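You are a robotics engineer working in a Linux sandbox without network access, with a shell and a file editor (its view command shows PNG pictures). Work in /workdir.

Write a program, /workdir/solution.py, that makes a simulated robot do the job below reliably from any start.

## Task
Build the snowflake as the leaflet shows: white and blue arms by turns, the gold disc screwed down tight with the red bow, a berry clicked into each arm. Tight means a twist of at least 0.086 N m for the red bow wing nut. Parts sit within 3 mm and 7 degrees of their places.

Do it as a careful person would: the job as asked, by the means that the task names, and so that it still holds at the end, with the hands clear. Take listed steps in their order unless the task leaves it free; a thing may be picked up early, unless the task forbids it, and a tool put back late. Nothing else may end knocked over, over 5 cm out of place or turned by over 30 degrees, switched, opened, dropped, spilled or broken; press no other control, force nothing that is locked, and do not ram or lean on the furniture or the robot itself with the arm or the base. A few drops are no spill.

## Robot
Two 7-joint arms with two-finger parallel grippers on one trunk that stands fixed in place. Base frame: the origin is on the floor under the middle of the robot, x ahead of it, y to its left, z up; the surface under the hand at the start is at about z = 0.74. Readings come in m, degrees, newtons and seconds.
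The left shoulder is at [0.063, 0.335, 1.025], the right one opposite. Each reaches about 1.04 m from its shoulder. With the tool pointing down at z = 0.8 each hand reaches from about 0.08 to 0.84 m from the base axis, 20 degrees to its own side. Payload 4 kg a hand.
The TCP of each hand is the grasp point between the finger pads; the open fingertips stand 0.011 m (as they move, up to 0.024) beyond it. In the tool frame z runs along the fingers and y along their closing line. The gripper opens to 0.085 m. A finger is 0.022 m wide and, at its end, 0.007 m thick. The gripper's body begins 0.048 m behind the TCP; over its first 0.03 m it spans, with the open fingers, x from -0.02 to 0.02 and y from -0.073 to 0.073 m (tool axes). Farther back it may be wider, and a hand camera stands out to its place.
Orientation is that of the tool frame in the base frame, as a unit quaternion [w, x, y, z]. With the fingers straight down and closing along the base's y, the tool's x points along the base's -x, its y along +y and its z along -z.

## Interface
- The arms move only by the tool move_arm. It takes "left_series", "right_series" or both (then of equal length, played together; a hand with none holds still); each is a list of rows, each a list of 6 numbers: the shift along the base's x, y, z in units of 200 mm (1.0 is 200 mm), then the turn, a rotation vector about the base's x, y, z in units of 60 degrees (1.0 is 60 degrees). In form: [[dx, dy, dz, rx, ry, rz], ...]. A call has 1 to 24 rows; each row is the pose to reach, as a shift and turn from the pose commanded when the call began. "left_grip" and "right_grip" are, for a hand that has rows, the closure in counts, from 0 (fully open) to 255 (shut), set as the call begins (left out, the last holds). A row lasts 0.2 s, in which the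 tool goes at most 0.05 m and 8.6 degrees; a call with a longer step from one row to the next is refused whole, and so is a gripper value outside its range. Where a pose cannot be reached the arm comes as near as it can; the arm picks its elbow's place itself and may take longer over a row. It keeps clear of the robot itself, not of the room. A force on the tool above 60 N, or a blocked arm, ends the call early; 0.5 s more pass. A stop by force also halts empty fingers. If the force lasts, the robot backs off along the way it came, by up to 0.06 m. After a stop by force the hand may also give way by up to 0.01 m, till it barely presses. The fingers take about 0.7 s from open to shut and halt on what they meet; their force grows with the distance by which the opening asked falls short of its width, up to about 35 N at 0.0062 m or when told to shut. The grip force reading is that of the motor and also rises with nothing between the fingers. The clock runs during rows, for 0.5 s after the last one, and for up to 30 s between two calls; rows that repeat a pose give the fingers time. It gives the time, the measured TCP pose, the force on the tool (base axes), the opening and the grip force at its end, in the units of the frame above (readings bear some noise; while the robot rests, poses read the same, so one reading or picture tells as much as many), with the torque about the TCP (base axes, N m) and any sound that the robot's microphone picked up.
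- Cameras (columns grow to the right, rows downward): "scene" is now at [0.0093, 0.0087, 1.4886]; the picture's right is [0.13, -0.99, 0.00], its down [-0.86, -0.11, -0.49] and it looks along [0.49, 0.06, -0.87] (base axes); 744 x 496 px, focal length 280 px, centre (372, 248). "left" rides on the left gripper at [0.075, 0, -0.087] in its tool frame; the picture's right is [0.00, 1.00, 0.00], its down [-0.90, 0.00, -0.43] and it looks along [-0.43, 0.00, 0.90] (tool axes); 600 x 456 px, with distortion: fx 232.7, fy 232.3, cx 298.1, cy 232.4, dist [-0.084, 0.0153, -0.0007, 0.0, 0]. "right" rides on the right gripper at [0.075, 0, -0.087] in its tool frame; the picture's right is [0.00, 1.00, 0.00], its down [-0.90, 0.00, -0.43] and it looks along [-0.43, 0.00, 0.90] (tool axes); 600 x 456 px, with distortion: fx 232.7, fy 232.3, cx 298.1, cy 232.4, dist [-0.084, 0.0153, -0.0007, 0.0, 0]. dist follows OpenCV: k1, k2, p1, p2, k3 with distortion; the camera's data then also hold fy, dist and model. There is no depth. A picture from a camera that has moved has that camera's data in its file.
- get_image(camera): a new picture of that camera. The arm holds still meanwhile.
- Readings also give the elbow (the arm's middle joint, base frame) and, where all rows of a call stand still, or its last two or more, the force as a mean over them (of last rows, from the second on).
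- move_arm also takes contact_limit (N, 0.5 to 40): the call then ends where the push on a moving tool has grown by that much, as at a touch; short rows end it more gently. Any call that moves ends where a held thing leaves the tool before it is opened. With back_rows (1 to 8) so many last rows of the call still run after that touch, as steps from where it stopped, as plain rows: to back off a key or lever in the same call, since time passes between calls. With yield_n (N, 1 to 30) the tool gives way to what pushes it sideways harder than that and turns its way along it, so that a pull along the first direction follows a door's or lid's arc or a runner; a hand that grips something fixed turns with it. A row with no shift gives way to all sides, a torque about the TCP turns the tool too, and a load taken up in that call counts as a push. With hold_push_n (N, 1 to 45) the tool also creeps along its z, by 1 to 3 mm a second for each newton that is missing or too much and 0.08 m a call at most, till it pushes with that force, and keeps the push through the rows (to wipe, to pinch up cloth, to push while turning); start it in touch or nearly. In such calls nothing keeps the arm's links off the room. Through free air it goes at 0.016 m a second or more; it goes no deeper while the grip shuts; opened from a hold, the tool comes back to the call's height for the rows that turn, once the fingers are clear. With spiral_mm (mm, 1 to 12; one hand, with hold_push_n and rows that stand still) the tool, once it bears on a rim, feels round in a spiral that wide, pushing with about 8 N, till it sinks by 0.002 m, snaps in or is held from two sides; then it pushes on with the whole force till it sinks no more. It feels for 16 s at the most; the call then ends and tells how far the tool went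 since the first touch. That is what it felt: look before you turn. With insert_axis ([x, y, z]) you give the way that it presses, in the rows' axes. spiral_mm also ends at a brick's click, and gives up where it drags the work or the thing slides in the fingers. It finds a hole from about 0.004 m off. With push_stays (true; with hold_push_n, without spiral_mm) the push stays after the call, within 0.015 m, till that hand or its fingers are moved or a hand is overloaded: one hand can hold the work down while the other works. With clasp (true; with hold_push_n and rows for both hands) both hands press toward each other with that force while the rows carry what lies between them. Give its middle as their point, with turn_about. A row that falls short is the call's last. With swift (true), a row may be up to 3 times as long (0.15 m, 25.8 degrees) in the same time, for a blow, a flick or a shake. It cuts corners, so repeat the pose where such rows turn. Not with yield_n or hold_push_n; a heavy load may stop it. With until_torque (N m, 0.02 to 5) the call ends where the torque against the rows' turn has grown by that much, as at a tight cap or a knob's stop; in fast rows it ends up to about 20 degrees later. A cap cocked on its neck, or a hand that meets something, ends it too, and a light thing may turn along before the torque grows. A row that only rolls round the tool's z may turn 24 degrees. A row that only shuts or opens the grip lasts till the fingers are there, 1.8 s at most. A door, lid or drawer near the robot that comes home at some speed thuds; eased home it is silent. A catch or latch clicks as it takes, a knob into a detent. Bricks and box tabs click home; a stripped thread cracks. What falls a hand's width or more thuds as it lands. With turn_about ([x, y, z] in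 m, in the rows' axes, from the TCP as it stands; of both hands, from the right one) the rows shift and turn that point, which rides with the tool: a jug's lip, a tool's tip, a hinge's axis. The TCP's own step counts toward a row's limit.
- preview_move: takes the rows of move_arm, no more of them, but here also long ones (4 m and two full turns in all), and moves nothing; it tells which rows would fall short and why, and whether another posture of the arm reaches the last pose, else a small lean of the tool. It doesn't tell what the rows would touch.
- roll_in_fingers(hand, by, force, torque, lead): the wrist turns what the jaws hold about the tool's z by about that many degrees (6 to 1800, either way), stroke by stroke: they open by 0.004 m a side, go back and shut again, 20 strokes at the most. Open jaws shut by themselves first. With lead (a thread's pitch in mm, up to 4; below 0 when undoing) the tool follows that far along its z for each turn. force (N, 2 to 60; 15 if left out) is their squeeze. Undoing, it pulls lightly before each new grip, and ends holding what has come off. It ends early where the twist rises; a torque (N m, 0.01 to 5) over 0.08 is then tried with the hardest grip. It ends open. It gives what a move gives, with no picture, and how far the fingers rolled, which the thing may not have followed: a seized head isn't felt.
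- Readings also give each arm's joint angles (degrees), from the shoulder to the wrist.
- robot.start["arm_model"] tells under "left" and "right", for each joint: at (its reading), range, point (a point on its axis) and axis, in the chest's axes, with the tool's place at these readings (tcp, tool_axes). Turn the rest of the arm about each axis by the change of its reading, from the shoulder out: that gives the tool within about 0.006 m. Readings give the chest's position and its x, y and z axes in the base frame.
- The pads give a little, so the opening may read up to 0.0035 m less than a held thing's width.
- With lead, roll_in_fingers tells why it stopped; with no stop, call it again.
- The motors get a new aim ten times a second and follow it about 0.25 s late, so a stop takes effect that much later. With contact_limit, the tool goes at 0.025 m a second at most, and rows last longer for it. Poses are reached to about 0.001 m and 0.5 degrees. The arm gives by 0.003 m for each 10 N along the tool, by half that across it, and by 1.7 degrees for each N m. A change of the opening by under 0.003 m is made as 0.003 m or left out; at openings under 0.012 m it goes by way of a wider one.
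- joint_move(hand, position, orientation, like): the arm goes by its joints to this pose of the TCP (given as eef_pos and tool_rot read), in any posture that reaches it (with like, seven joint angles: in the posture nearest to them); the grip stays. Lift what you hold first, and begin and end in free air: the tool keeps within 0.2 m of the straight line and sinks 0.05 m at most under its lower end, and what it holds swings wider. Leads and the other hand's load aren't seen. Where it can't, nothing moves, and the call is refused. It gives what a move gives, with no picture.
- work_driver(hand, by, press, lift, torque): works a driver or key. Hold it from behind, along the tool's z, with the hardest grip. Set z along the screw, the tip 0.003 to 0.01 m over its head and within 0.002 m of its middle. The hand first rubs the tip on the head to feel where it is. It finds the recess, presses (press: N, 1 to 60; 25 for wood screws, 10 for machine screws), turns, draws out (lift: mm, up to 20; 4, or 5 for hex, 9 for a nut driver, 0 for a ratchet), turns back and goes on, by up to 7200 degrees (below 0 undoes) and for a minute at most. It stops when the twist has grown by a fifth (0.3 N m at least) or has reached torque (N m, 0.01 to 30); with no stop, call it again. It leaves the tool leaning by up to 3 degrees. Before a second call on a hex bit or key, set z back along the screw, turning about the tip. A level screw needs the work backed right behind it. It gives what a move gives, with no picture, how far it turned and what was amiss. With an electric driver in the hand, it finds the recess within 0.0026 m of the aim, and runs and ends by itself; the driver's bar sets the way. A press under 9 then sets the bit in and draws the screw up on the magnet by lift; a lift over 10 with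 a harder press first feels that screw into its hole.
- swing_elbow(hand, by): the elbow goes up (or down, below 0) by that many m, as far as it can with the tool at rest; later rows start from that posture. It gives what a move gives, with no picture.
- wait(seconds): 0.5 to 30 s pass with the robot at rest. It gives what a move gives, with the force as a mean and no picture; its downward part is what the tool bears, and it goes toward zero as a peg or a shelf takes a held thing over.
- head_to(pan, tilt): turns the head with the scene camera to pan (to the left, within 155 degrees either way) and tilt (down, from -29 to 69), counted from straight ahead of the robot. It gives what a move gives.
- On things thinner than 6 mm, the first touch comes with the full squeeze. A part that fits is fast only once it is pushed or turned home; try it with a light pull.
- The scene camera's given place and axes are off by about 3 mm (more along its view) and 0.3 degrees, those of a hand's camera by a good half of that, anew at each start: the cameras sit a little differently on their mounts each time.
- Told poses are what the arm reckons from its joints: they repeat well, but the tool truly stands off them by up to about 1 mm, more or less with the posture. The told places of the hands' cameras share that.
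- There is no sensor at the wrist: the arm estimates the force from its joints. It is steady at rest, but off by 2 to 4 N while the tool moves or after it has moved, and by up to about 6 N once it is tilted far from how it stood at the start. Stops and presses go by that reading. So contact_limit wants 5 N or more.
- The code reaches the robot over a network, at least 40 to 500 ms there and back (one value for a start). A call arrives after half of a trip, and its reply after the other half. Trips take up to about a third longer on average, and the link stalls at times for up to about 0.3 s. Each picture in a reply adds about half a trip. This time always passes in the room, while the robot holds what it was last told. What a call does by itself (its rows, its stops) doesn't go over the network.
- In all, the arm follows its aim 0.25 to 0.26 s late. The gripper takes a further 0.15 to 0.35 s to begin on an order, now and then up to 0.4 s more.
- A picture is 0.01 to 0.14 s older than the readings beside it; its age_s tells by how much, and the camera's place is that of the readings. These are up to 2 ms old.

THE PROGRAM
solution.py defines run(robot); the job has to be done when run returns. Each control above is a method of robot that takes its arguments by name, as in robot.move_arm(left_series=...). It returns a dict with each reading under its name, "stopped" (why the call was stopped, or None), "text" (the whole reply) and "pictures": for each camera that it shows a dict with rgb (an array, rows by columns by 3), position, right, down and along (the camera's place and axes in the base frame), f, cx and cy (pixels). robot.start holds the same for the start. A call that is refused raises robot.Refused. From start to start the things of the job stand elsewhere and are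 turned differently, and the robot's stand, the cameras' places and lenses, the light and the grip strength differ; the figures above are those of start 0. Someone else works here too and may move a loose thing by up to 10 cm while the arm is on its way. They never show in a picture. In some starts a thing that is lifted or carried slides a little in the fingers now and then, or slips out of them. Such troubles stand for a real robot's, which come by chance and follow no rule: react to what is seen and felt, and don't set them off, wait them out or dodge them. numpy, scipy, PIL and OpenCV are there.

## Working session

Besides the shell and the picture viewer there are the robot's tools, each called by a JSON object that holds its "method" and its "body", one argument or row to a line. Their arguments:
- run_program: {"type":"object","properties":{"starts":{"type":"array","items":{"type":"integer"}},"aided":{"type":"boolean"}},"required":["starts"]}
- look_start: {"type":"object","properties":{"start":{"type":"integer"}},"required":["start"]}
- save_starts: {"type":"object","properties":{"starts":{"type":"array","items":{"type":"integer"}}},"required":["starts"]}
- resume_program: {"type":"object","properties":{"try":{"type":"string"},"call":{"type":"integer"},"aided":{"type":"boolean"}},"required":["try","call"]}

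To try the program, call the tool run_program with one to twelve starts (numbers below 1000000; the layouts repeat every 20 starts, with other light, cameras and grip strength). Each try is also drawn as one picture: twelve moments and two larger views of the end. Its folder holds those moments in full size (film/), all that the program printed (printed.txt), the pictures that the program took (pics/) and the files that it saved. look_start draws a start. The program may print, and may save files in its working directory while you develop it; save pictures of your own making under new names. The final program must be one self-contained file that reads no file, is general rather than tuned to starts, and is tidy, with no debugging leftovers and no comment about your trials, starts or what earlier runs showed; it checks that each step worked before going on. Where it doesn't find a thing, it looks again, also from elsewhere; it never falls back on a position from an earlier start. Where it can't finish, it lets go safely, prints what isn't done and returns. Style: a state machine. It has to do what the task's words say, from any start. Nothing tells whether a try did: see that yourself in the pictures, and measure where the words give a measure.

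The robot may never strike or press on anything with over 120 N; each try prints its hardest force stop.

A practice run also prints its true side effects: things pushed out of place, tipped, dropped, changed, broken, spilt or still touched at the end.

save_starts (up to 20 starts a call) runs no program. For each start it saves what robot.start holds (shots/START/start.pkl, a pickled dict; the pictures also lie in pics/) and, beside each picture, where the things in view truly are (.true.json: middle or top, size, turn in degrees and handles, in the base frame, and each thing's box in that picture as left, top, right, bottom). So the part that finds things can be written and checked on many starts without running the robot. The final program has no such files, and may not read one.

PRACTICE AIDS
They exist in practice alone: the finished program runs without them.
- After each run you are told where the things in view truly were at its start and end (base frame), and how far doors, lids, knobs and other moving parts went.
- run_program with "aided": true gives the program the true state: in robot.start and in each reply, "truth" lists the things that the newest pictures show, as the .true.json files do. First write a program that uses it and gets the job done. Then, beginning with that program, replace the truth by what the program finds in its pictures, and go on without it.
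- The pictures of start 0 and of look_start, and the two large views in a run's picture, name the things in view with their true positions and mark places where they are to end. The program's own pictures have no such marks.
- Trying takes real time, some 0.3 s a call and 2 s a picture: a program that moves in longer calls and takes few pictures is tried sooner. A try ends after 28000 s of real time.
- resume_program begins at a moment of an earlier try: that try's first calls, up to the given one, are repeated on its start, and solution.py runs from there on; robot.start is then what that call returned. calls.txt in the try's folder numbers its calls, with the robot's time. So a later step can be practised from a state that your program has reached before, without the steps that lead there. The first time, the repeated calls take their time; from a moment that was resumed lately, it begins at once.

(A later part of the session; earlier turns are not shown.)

```bash
cd /workdir && wc -l src/*.py && cat src/a_base.py src/b_view.py
```

```text
  158 src/a_base.py
  113 src/b_view.py
  289 src/c_shape.py
  214 src/d_find.py
  214 src/e_hand.py
  102 src/f_bench.py
  271 src/g_plan.py
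 1361 total
"""Builds the foam snowflake: six arms into the hub, the gold disc, the red bow, six berries.

Lengths are in metres and angles in degrees. A pose is a 4 x 4 matrix in the base frame.
"""
from dataclasses import dataclass
from enum import Enum
from functools import lru_cache
from itertools import product, takewhile

import cv2
import numpy as np
from scipy.ndimage import map_coordinates
from scipy.spatial import ConvexHull
from scipy.spatial.transform import Rotation

MM = 0.001
UP = np.array([0.0, 0.0, 1.0])

# The kit. Heights count from the top of the work board.
TABLE_Z = 0.74
BOARD_THICK = 9 * MM
BOARD_BOX = (-0.14, 0.16, -0.36, 0.36)         # x and y limits, seen from the hub
RACK_BOX = (0.088, 0.112, 0.16, 0.34)
RACK_TOP = 14 * MM
HUB_TOP = 17 * MM
STUD_TOP = 40 * MM
ARM_THICK = 18 * MM
ARM_SPAN = 48.7 * MM                           # across the long branches, where it is gripped
ARM_SEAT = 70.0 * MM                           # from the hub's axis to a seated arm's grip point
ARM_TAIL = -44.2 * MM
ARM_HOLE = 10.8 * MM
DISC_RADIUS = 35.3 * MM
DISC_HEIGHT = 14 * MM
BOSS_WIDTH = 29 * MM
BOW_LENGTH = 42 * MM
BOW_HEIGHT = 14 * MM
BALL_RADIUS = 7.6 * MM
STEM_RADIUS = 2.95 * MM
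STEM_TIP = 19 * MM                             # from the middle of a berry's ball
BERRY_SEAT = 7.5 * MM                          # the ball's middle over the face that it sits on
RESTING_DIP = 17.0                             # a lying berry rests level, or with its stem dipped by this
LEAFLET_SIZE = (0.193, 0.42, 0.265)
LEAFLET_LEAN = 0.15                            # how far its top stands behind its foot


# ---------------------------------------------------------------- poses

def unit(v):
    v = np.asarray(v, float)
    return v / (np.linalg.norm(v, axis=-1, keepdims=True) + 1e-12)


def shift(x=0.0, y=0.0, z=0.0):
    pose = np.eye(4)
    pose[:3, 3] = x, y, z
    return pose


def spin(rotvec):
    """The pose of a turn by a rotation vector in degrees."""
    pose = np.eye(4)
    pose[:3, :3] = Rotation.from_rotvec(rotvec, degrees=True).as_matrix()
    return pose


def turn(axis, angle):
    i, j = {"x": (1, 2), "y": (2, 0), "z": (0, 1)}[axis]
    pose = np.eye(4)
    pose[i, i] = pose[j, j] = np.cos(np.radians(angle))
    pose[j, i] = np.sin(np.radians(angle))
    pose[i, j] = -pose[j, i]
    return pose


def placed(pose, position):
    """The same orientation at another position."""
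    pose = pose.copy()
    pose[:3, 3] = position
    return pose


def inverse(pose):
    return np.linalg.inv(pose)


def apply(pose, points):
    return np.asarray(points, float) @ pose[:3, :3].T + pose[:3, 3]


def turn_between(a, b):
    """The rotation vector, in base axes, that takes pose a's orientation to pose b's."""
    return Rotation.from_matrix(b[:3, :3] @ a[:3, :3].T).as_rotvec(degrees=True)


def angle_between(u, v):
    return float(np.degrees(np.arccos(np.clip(unit(u) @ unit(v), -1, 1))))


def turn_onto(u, v):
    """The shortest turn that takes direction u to direction v."""
    return spin(unit(np.cross(u, v)) * angle_between(u, v))


def heading(v):
    return float(np.degrees(np.arctan2(v[1], v[0])))


def wrap(angle, period=360.0):
    return (angle + period / 2) % period - period / 2


def flat(x, y, z, yaw=0.0):
    return shift(x, y, z) @ turn("z", yaw)


def pointing_down(yaw, tilt=0.0):
    """A tool orientation with the camera at the side opposite to the heading yaw.

    A tilt swings the fingertips toward the camera's side, so that the camera goes up.
    """
    return turn("z", yaw) @ turn("y", 180 + tilt)


def apart(a, b):
    """The level distance between two positions."""
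    return float(np.hypot(*(np.asarray(a)[:2] - np.asarray(b)[:2])))


def box(x0, x1, y0, y1, z0, z1):
    return np.array([[x, y, z] for x in (x0, x1) for y in (y0, y1) for z in (z0, z1)], float)


def rectangle(x0, x1, y0, y1):
    return np.array([[x0, y0], [x1, y0], [x1, y1], [x0, y1]])


def ring(radius, z, count=24):
    a = np.arange(count) * 2 * np.pi / count
    return np.c_[radius * np.cos(a), radius * np.sin(a), np.full(count, z)]


def prism(outline, z0, z1):
    outline = np.asarray(outline, float)
    return np.vstack([np.c_[outline, np.full(len(outline), z)] for z in (z0, z1)])


def surface(pieces, spacing):
    """Points that cover the faces of convex pieces."""
    points = []
    for piece in pieces:
        for corners in piece[ConvexHull(piece).simplices]:
            n = int(np.ceil(np.linalg.norm(corners - np.roll(corners, 1, 0), axis=1).max() / spacing))
            i, j = np.nonzero(np.add.outer(np.arange(n + 1), np.arange(n + 1)) <= n)
            points.append(np.c_[i, j, n - i - j] @ corners / n)
    points = np.vstack(list(pieces) + points)
    return points[np.unique(np.round(points / spacing), axis=0, return_index=True)[1]]


# ---------------------------------------------------------------- pictures

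class View:
    """A picture with its camera. A hand's camera has its mount in the tool frame and the opening."""

    def __init__(self, picture, mount=None, gap=0.085):
        self.rgb = picture["rgb"].astype(np.float32)
        self.eye = np.array(picture["position"], float)
        axes = np.array([picture["right"], picture["down"], picture["along"]], float).T
        self.axes = Rotation.from_matrix(axes).as_matrix()
        self.pose = shift(*self.eye)
        self.pose[:3, :3] = self.axes
        self.focal = np.array([picture["f"], picture.get("fy", picture["f"])])
        self.centre = np.array([picture["cx"], picture["cy"]])
        self.dist = np.array(picture.get("dist", np.zeros(5)), float)
        self.channels = {}
        self.fingers = np.zeros(self.rgb.shape[:2], np.uint8)
        if mount is not None:
            self.tool = self.pose @ inverse(mount)
            self.fingers = self.cover([apply(self.tool, piece) for piece in finger_pieces(gap)])

    def project(self, points):
        q = (np.asarray(points) - self.eye) @ self.axes
        depth = np.maximum(q[..., 2], 1e-3)
        x, y = q[..., 0] / depth, q[..., 1] / depth
        r = np.minimum(x * x + y * y, 6.0)
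        k1, k2, p1, p2, k3 = self.dist
        g = 1 + r * (k1 + r * (k2 + r * k3))
        u = x * g + 2 * p1 * x * y + p2 * (r + 2 * x * x)
        v = y * g + p1 * (r + 2 * y * y) + 2 * p2 * x * y
        return np.stack([u, v], -1) * self.focal + self.centre

    def ray(self, pixel):
        seen = (np.asarray(pixel, float) - self.centre) / self.focal
        xy = seen.copy()
        for _ in range(12):
            point = self.eye + self.axes @ np.r_[xy, 1.0]
            xy += seen - (self.project(point) - self.centre) / self.focal
        return unit(self.axes @ np.r_[xy, 1.0])

    def on_level(self, pixel, z):
        ray = self.ray(pixel)
        return self.eye + ray * (z - self.eye[2]) / min(ray[2], -0.05)

    def cover(self, pieces, grow=2):
        """The mask of the pixels that these convex pieces cover."""
        mask = np.zeros(self.rgb.shape[:2], np.uint8)
        for piece in pieces:
            pixels = np.clip(self.project(piece), -4000, 4000)
            cv2.fillConvexPoly(mask, cv2.convexHull(np.round(pixels).astype(np.int32)), 1)
        return cv2.dilate(mask, np.ones((2 * grow + 1, 2 * grow + 1), np.uint8))

    def shows(self, pixels, hidden=None, border=4):
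        """Which of these pixels lie in the picture and outside the mask hidden."""
        height, width = self.fingers.shape
        u, v = np.round(np.clip(pixels, -9, 9999)).astype(int).T
        inside = (u >= border) & (u < width - border) & (v >= border) & (v < height - border)
        mask = self.fingers if hidden is None else hidden
        return (inside & (mask[v.clip(0, height - 1), u.clip(0, width - 1)] == 0)).T

    def channel(self, mix):
        """The picture as one slightly smoothed channel, mixed from red, green and blue."""
        if mix not in self.channels:
            self.channels[mix] = cv2.GaussianBlur(self.rgb @ np.float32(mix), (0, 0), 0.6)
        return self.channels[mix]


def sample(image, pixels):
    return map_coordinates(image, [pixels[..., 1], pixels[..., 0]], order=1, mode="nearest")


# ---------------------------------------------------------------- the hand's shape

def fingertip(gap):
    """How far the fingertips stand beyond the TCP at this opening."""
    return np.interp(gap, np.array([0, 18, 28, 38, 52, 69, 85]) * MM,
                     np.array([24.1, 24.0, 23.6, 22.8, 20.6, 16.6, 11.0]) * MM)


def finger_pieces(gap):
    """The fingers and the palm as convex pieces in the tool frame; the two pads come first."""
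    y, tip = gap / 2 / MM, fingertip(gap) / MM
    knuckle = np.interp(gap, [0, 0.018, 0.052, 0.085], [62, 66, 71, 74])
    side = [box(-11, 11, y, y + 7.5, tip - 38, tip),
            box(-11, 11, y + 7, y + 13, tip - 40, tip - 6),
            np.vstack([box(-14, 14, y + 1, y + 28, tip - 52, tip - 41),
                       box(-14, 14, knuckle - 14, knuckle, -85, -65)]),
            np.vstack([box(-19.5, 19.5, y, y + 13, tip - 50, tip - 38),
                       box(-19.5, 19.5, 7, 20, -80, -68)])]
    pieces = [piece * [1, sign, 1] for piece in side for sign in (1, -1)]
    return [piece * MM for piece in pieces + [box(-18, 18, -32, 32, -100, -47)]]


WRIST_PIECES = [piece * MM for piece in (
    np.vstack([ring(39, -100), ring(39, -160)]),
    np.vstack([ring(42, -160), ring(48, -330)]),
    box(35, 102, -20, 20, -128, -82),
    box(-58, -30, -21, 21, -121, -82),
    box(35, 90, -47, 47, -174, -132))]
WRIST_CLOUD = surface(WRIST_PIECES, 16 * MM)


@lru_cache(maxsize=None)
def finger_cloud(millimetres):
    pieces = finger_pieces(millimetres * MM)
    return np.vstack([surface(pieces[:4], 3.5 * MM), surface(pieces[4:], 10 * MM)])


def hand_cloud(*gaps):
    """Points all over the hand, with the fingers at each of these openings."""
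    return np.vstack([WRIST_CLOUD] + [finger_cloud(round(gap / MM)) for gap in gaps])
```

```bash
cd /workdir && cat src/c_shape.py
```

```text
# ---------------------------------------------------------------- the parts' shapes

# Colour mixes that are high on a part and fall across its edge.
WHITE = (0.34, 0.33, 0.33)
BLUE = (-0.7, 0.0, 1.0)
GOLD = (0.6, 0.4, -1.0)
RED = (1.0, -1.25, 0.25)
WOOD = (0.2, 0.8, -0.9)
DARK = (-0.34, -0.33, -0.33)


@dataclass
class Edges:
    """Points on a part's edges, with the way along the edge and the way out of the part."""
    points: np.ndarray
    along: np.ndarray
    outward: np.ndarray
    mix: tuple

    def where(self, keep):
        return Edges(self.points[keep], self.along[keep], self.outward[keep], self.mix)


def outline_edges(outline, z, mix, step=1.2 * MM):
    """The edges of a level face whose outline runs counter-clockwise."""
    points, along = [], []
    for a, b in zip(outline, np.roll(outline, -1, 0)):
        length = np.linalg.norm(b - a)
        count = int((length - 1.2 * MM) / step) + 1
        for s in length / 2 + (np.arange(count) - (count - 1) / 2) * step:
            points.append([*(a + (b - a) * s / length), z])
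            along.append([*(b - a) / length, 0.0])
    return Edges(np.array(points), np.array(along), np.cross(along, UP), mix)


def circle_edges(radius, z, mix, count, hole=False, x=0.0):
    radial = ring(1.0, 0.0, count)
    return Edges(radial * radius + [x, 0, z], np.cross(UP, radial), -radial if hole else radial, mix)


def outline_seen_from(eye, pieces, mix, step=0.9 * MM):
    """The edges along which a union of convex pieces stands out, as seen from eye."""
    way = unit(np.vstack(pieces).mean(0) - eye)
    right = unit(np.cross(way, np.eye(3)[np.argmin(abs(way))]))
    axes = np.array([right, np.cross(way, right)]).T

    def picture(points):
        return ((points - eye) @ axes / ((points - eye) @ way)[:, None] * 1000).astype(np.float32)

    corners = [piece[cv2.convexHull(picture(piece), returnPoints=False)[:, 0]] for piece in pieces]
    points, along, outward = [], [], []
    for k, hull in enumerate(corners):
        sides = np.roll(hull, -1, 0) - hull
        counts = np.maximum(np.round(np.linalg.norm(sides, axis=1) / step), 1).astype(int)
        side = np.repeat(np.arange(len(hull)), counts)
        share = np.concatenate([(np.arange(n) + 0.5) / n for n in counts])
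        mine = hull[side] + sides[side] * share[:, None]
        normal = unit(np.cross(sides[side], mine - eye))
        normal *= np.sign(np.sum(normal * (mine - hull.mean(0)), 1))[:, None]
        keep = np.ones(len(mine), bool)
        probe = picture(mine + normal * 0.8 * MM)
        for other in corners[:k] + corners[k + 1:]:
            a = picture(other)
            e, d = np.roll(a, -1, 0) - a, probe[:, None] - a
            cross = e[:, 0] * d[..., 1] - e[:, 1] * d[..., 0]
            keep &= ~((cross >= 0).all(1) | (cross <= 0).all(1))
        points.append(mine[keep])
        along.append(unit(sides[side])[keep])
        outward.append(normal[keep])
    return Edges(np.vstack(points), np.vstack(along), np.vstack(outward), mix)


def mirrored(half):
    """A whole outline in metres from its left half in mm, listed from tail to tip."""
    half = np.array(half, float)
    return np.vstack([half * [1, -1], half[half[:, 1] > 0][::-1]]) * MM


class Shape:
    """A part's edges to find it by and its convex pieces, in its own frame."""
    fixed_edges = ()
    pieces = ()

    def edges(self, eye):
        return self.fixed_edges


class ArmShape(Shape):
    """x runs to the tip; the origin lies on the top face between the long branches' ends."""
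    OUTLINE = mirrored([
        (-44.2, 10.55), (-26.9, 6.0), (-26.9, 8), (-12.1, 8), (-3.5, 22.9), (0, 24.35), (3.3, 22.95),
        (4.85, 18.9), (-1.45, 8), (2.8, 8.1), (6.15, 10.4), (10.7, 11.15), (15, 10.2), (17.9, 8.05),
        (22.6, 8.05), (27.8, 17.05), (31.2, 18.35), (34.45, 16.95), (36, 13.1), (33.1, 8), (35.8, 8.3),
        (48.4, 0)])

    def __init__(self, mix, squash=1.0):
        self.mix = mix
        outline = self.OUTLINE * [1, squash]
        hole = circle_edges(2.9 * MM, 0, mix, 16, hole=True, x=ARM_HOLE)
        hole.points[:, 1] *= squash
        self.fixed_edges = [outline_edges(outline, 0, mix), hole]
        count = len(outline)
        spans = [[0, 1], [2, 3, 14, 20, 21], [9, 10, 11, 12, 13]]
        groups = [span + [count - 1 - i for i in span] for span in spans]
        for branch in ([3, 4, 5, 6, 7, 8], [14, 15, 16, 17, 18, 19]):
            groups += [branch, [count - 1 - i for i in branch]]
        self.pieces = [prism(outline[group], -ARM_THICK + (4 * MM if k == 0 else 0), 0)
                       for k, group in enumerate(groups)]


class HubShape(Shape):
    """The origin lies on the top face at the stud; x runs through a slot."""

    def __init__(self):
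        sector = np.array([(42, -6.55, 0), (24.4, -11.25, 0), (24.4, 11.25, 0), (42, 6.55, 0),
                           (42, 24.25, 0)]) * MM
        self.outline = np.vstack([apply(turn("z", 60 * k), sector) for k in range(6)])[:, :2]
        self.fixed_edges = [outline_edges(self.outline, 0, WHITE)]
        self.pieces = [prism(self.outline[4::5], -HUB_TOP, 0),
                       np.vstack([ring(3 * MM, 0, 8), ring(3 * MM, STUD_TOP - HUB_TOP, 8)])]

    def rim(self):
        """The hub with only its outer edges, which stay in sight when its slots are filled."""
        edges = self.fixed_edges[0]
        radial = np.sum(edges.points * edges.outward, 1)
        shape = Shape()
        shape.fixed_edges = [edges.where((radial > 41 * MM) & (np.linalg.norm(edges.points, axis=1) > 43.2 * MM))]
        shape.pieces = self.pieces
        return shape


class DiscShape(Shape):
    """The origin lies in the middle of the underside."""

    def __init__(self):
        self.pieces = [np.vstack([ring(DISC_RADIUS, 0, 72), ring(DISC_RADIUS, 3 * MM, 72)]),
                       np.vstack([ring(BOSS_WIDTH / 2, 3 * MM), ring(BOSS_WIDTH / 2, DISC_HEIGHT)])]
        self.hole = circle_edges(3.2 * MM, DISC_HEIGHT, GOLD, 24, hole=True)

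    def edges(self, eye):
        return [outline_seen_from(eye, self.pieces, GOLD, 3 * MM), self.hole]


class BowShape(Shape):
    """The origin lies at the mouth of the thread, z along the thread and x along the wings."""

    def __init__(self):
        wing = np.array([(6, -2.7), (19.1, -7.3), (20.7, -5.2), (20.7, 5.2), (19.1, 7.3), (6, 2.7)]) * MM
        knot = np.vstack([ring(7.2 * MM, 0), ring(7.2 * MM, 11 * MM), ring(5.3 * MM, BOW_HEIGHT)])
        self.pieces = [knot] + [prism(wing * sign, 0, 12.5 * MM) for sign in (1, -1)]

    def edges(self, eye):
        return [outline_seen_from(eye, self.pieces, RED)]


class BerryShape(Shape):
    """The origin lies in the middle of the ball, and the stem runs along -z."""

    def __init__(self):
        lifts = np.radians(np.arange(-75, 90, 30))
        ball = np.vstack([ring(BALL_RADIUS * np.cos(a), BALL_RADIUS * np.sin(a), 12) for a in lifts])
        self.stem = np.vstack([ring(STEM_RADIUS, -BERRY_SEAT, 16), ring(STEM_RADIUS, 1.4 * MM - STEM_TIP, 16),
                               ring(STEM_RADIUS - 1.1 * MM, -STEM_TIP, 16)])
        self.pieces = [ball, self.stem]
        sides = np.repeat([[0, 1.0, 0], [0, -1.0, 0]], 5, 0)
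        depths = np.tile(np.linspace(10.5 * MM, STEM_TIP - 1.5 * MM, 5), 2)
        self.flanks = Edges(sides * STEM_RADIUS - np.outer(depths, UP), np.tile(UP, (10, 1)), sides, WOOD)

    def edges(self, eye):
        way, distance = unit(eye), np.linalg.norm(eye)
        radial = apply(turn_onto(UP, way + 1e-6), ring(1.0, 0.0, 48))
        lean = BALL_RADIUS / distance
        outward = radial * np.sqrt(1 - lean ** 2) + way * lean
        ball = Edges(outward * BALL_RADIUS, np.cross(way, radial), outward, RED)
        stem = outline_seen_from(eye, [self.stem], WOOD, 0.6 * MM)
        sight = unit(stem.points - eye)
        off_ball = np.linalg.norm(np.cross(sight, eye), axis=1) > BALL_RADIUS + 0.8 * MM
        return [ball.where(outward[:, 2] > -0.55), stem.where(off_ball & (stem.points[:, 2] < -9.5 * MM))]


class BoardShape(Shape):
    """The work board with its berry rack; the origin lies on the top face under the hub."""

    def __init__(self):
        self.fixed_edges = [outline_edges(rectangle(*BOARD_BOX), 0, DARK, 12 * MM)]
        self.pieces = [box(*BOARD_BOX, -BOARD_THICK, 0), box(*RACK_BOX, 0, RACK_TOP)]


class LeafletShape(Shape):
    """A card that leans back on a stand; the origin lies in the middle of its foot, x to its back."""

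    def __init__(self):
        depth, width, height = LEAFLET_SIZE
        foot, run = shift(-depth / 2, 0, 5 * MM), [LEAFLET_LEAN, height - 5 * MM]
        corners = rectangle(0, np.hypot(*run), -width / 2, width / 2)
        face, lean = outline_edges(corners, 0, WHITE, 20 * MM), turn("y", -heading(run))
        self.fixed_edges = [Edges(apply(foot @ lean, face.points), apply(lean, face.along),
                                  apply(lean, face.outward), WHITE)]
        self.pieces = [box(LEAFLET_LEAN * k / 16 - depth / 2, depth / 2, -width / 2, width / 2,
                           height * k / 16, height * (k + 1) / 16) for k in range(16)]


ARMS = {"white": ArmShape(WHITE), "blue": ArmShape(BLUE)}
HUB, DISC, BOW, BERRY = HubShape(), DiscShape(), BowShape(), BerryShape()
BOARD, LEAFLET = BoardShape(), LeafletShape()
SHAPES = {**ARMS, "disc": DISC, "bow": BOW, "berry": BERRY}
CLOUDS = {kind: surface(shape.pieces, 4 * MM) for kind, shape in SHAPES.items()}


# ---------------------------------------------------------------- fitting a shape to pictures

@dataclass
class Fit:
    pose: np.ndarray
    match: float        # the share of the edge points in sight that have an edge right at them
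    seen: float         # the share of the edge points that are in sight
    matches: list       # match for each group of edges

    def good(self, match=0.6, seen=0.3):
        return self.match >= match and self.seen >= seen


def search_edges(view, edges, pose, reach, hidden):
    """Looks across each projected edge point for the three strongest steps in colour.

    Returns how the points move across their edges with the pose, and the steps' offsets in pixels.
    """
    points = apply(pose, edges.points)
    pixels = view.project(points)
    shown = view.shows(pixels, hidden) if len(points) else np.zeros(0, bool)
    points, pixels = points[shown], pixels[shown]
    slope = np.stack([view.project(points + step) - pixels for step in np.eye(3) * 1e-5], -1) / 1e-5
    along = unit(np.einsum("nij,nj->ni", slope, edges.along[shown] @ pose[:3, :3].T))
    outward = np.einsum("nij,nj->ni", slope, edges.outward[shown] @ pose[:3, :3].T)
    across = along[:, ::-1] * [1, -1]
    across *= np.sign(np.sum(across * outward, 1))[:, None]
    steps = np.arange(-reach - 1.25, reach + 1.3, 0.25)
    lines = pixels[:, None] + steps[:, None] * across[:, None]
    profile = sum(sample(view.channel(edges.mix), lines + k * along[:, None]) for k in (-0.7, 0, 0.7)) / 3
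    fall, steps = profile[:, :-8] - profile[:, 8:], steps[4:-4]
    before, here, after = fall[:, :-2], fall[:, 1:-1], fall[:, 2:]
    peak = (here >= before) & (here > after) & (here > 7) & (here > 0.3 * fall.max(1, keepdims=True, initial=0))
    exact = steps[1:-1] + 0.125 * (before - after) / np.minimum(before - 2 * here + after, -1e-6)
    best = np.argsort(-here * peak, axis=1)[:, :3]
    offsets = np.take_along_axis(np.where(peak, exact, 1e3), best, 1)
    pull = np.einsum("ni,nij->nj", across, slope)
    jacobian = np.c_[pull * MM, np.cross(points - pose[:3, 3], pull) * np.pi / 180, np.ones(len(points))]
    return jacobian, offsets


def fit(views, shape, start, slack, reaches=(6, 4, 2.5, 1.5), hidden=None, prior=None):
    """Moves a shape from the pose start till its edges lie on those of the pictures.

    slack tells how far the pose may lie from prior (start, if there is none): in mm along the
    base axes and in degrees about them. hidden holds a mask for each view, else the fingers hide.
    """
    pose, bloom = start.copy(), 0.0
    prior = start if prior is None else prior
    stiffness = 1 / np.r_[slack, 0.15] ** 2
    hidden = hidden or [None] * len(views)
    for reach in reaches:
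        found, total = [], 0
        for view, mask in zip(views, hidden):
            for edges in shape.edges(apply(inverse(pose), view.eye)):
                found.append(search_edges(view, edges, pose, reach, mask))
                total += len(edges.points)
        jacobian, offsets = (np.vstack(part) for part in zip(*found))
        if len(offsets) < 8:
            return Fit(pose, 0.0, 0.0, [0.0] * len(found))
        gone = np.r_[(pose - prior)[:3, 3] / MM, turn_between(prior, pose), 0.0]
        step = np.r_[np.zeros(6), bloom]
        for width in np.geomspace(reach * 0.6, max(reach * 0.2, 0.35), 6):
            misses = offsets - (jacobian @ step)[:, None]
            miss = misses[np.arange(len(misses)), abs(misses).argmin(1)]
            weight = (abs(miss) < 100) / (1 + (miss / width) ** 2) ** 2 / max(width, 0.6) ** 2
            normal = jacobian.T @ (jacobian * weight[:, None]) + np.diag(stiffness)
            step += np.linalg.solve(normal, jacobian.T @ (weight * miss) - stiffness * (gone + step))
        pose = placed(spin(step[3:6]) @ pose, pose[:3, 3] + step[:3] * MM)
        bloom = step[6]
    hit = abs(offsets - (jacobian @ step)[:, None]).min(1) < 0.7
    groups = np.split(hit, np.cumsum([len(part[1]) for part in found])[:-1])
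    return Fit(pose, float(hit.mean()), len(hit) / total, [g.sum() / max(len(g), 1) for g in groups])


def best_fit(views, shape, starts, slack, **options):
    fits = [fit(views, shape, start, slack, **options) for start in starts]
    return max(fits, key=lambda f: f.match * np.sqrt(f.seen))
```

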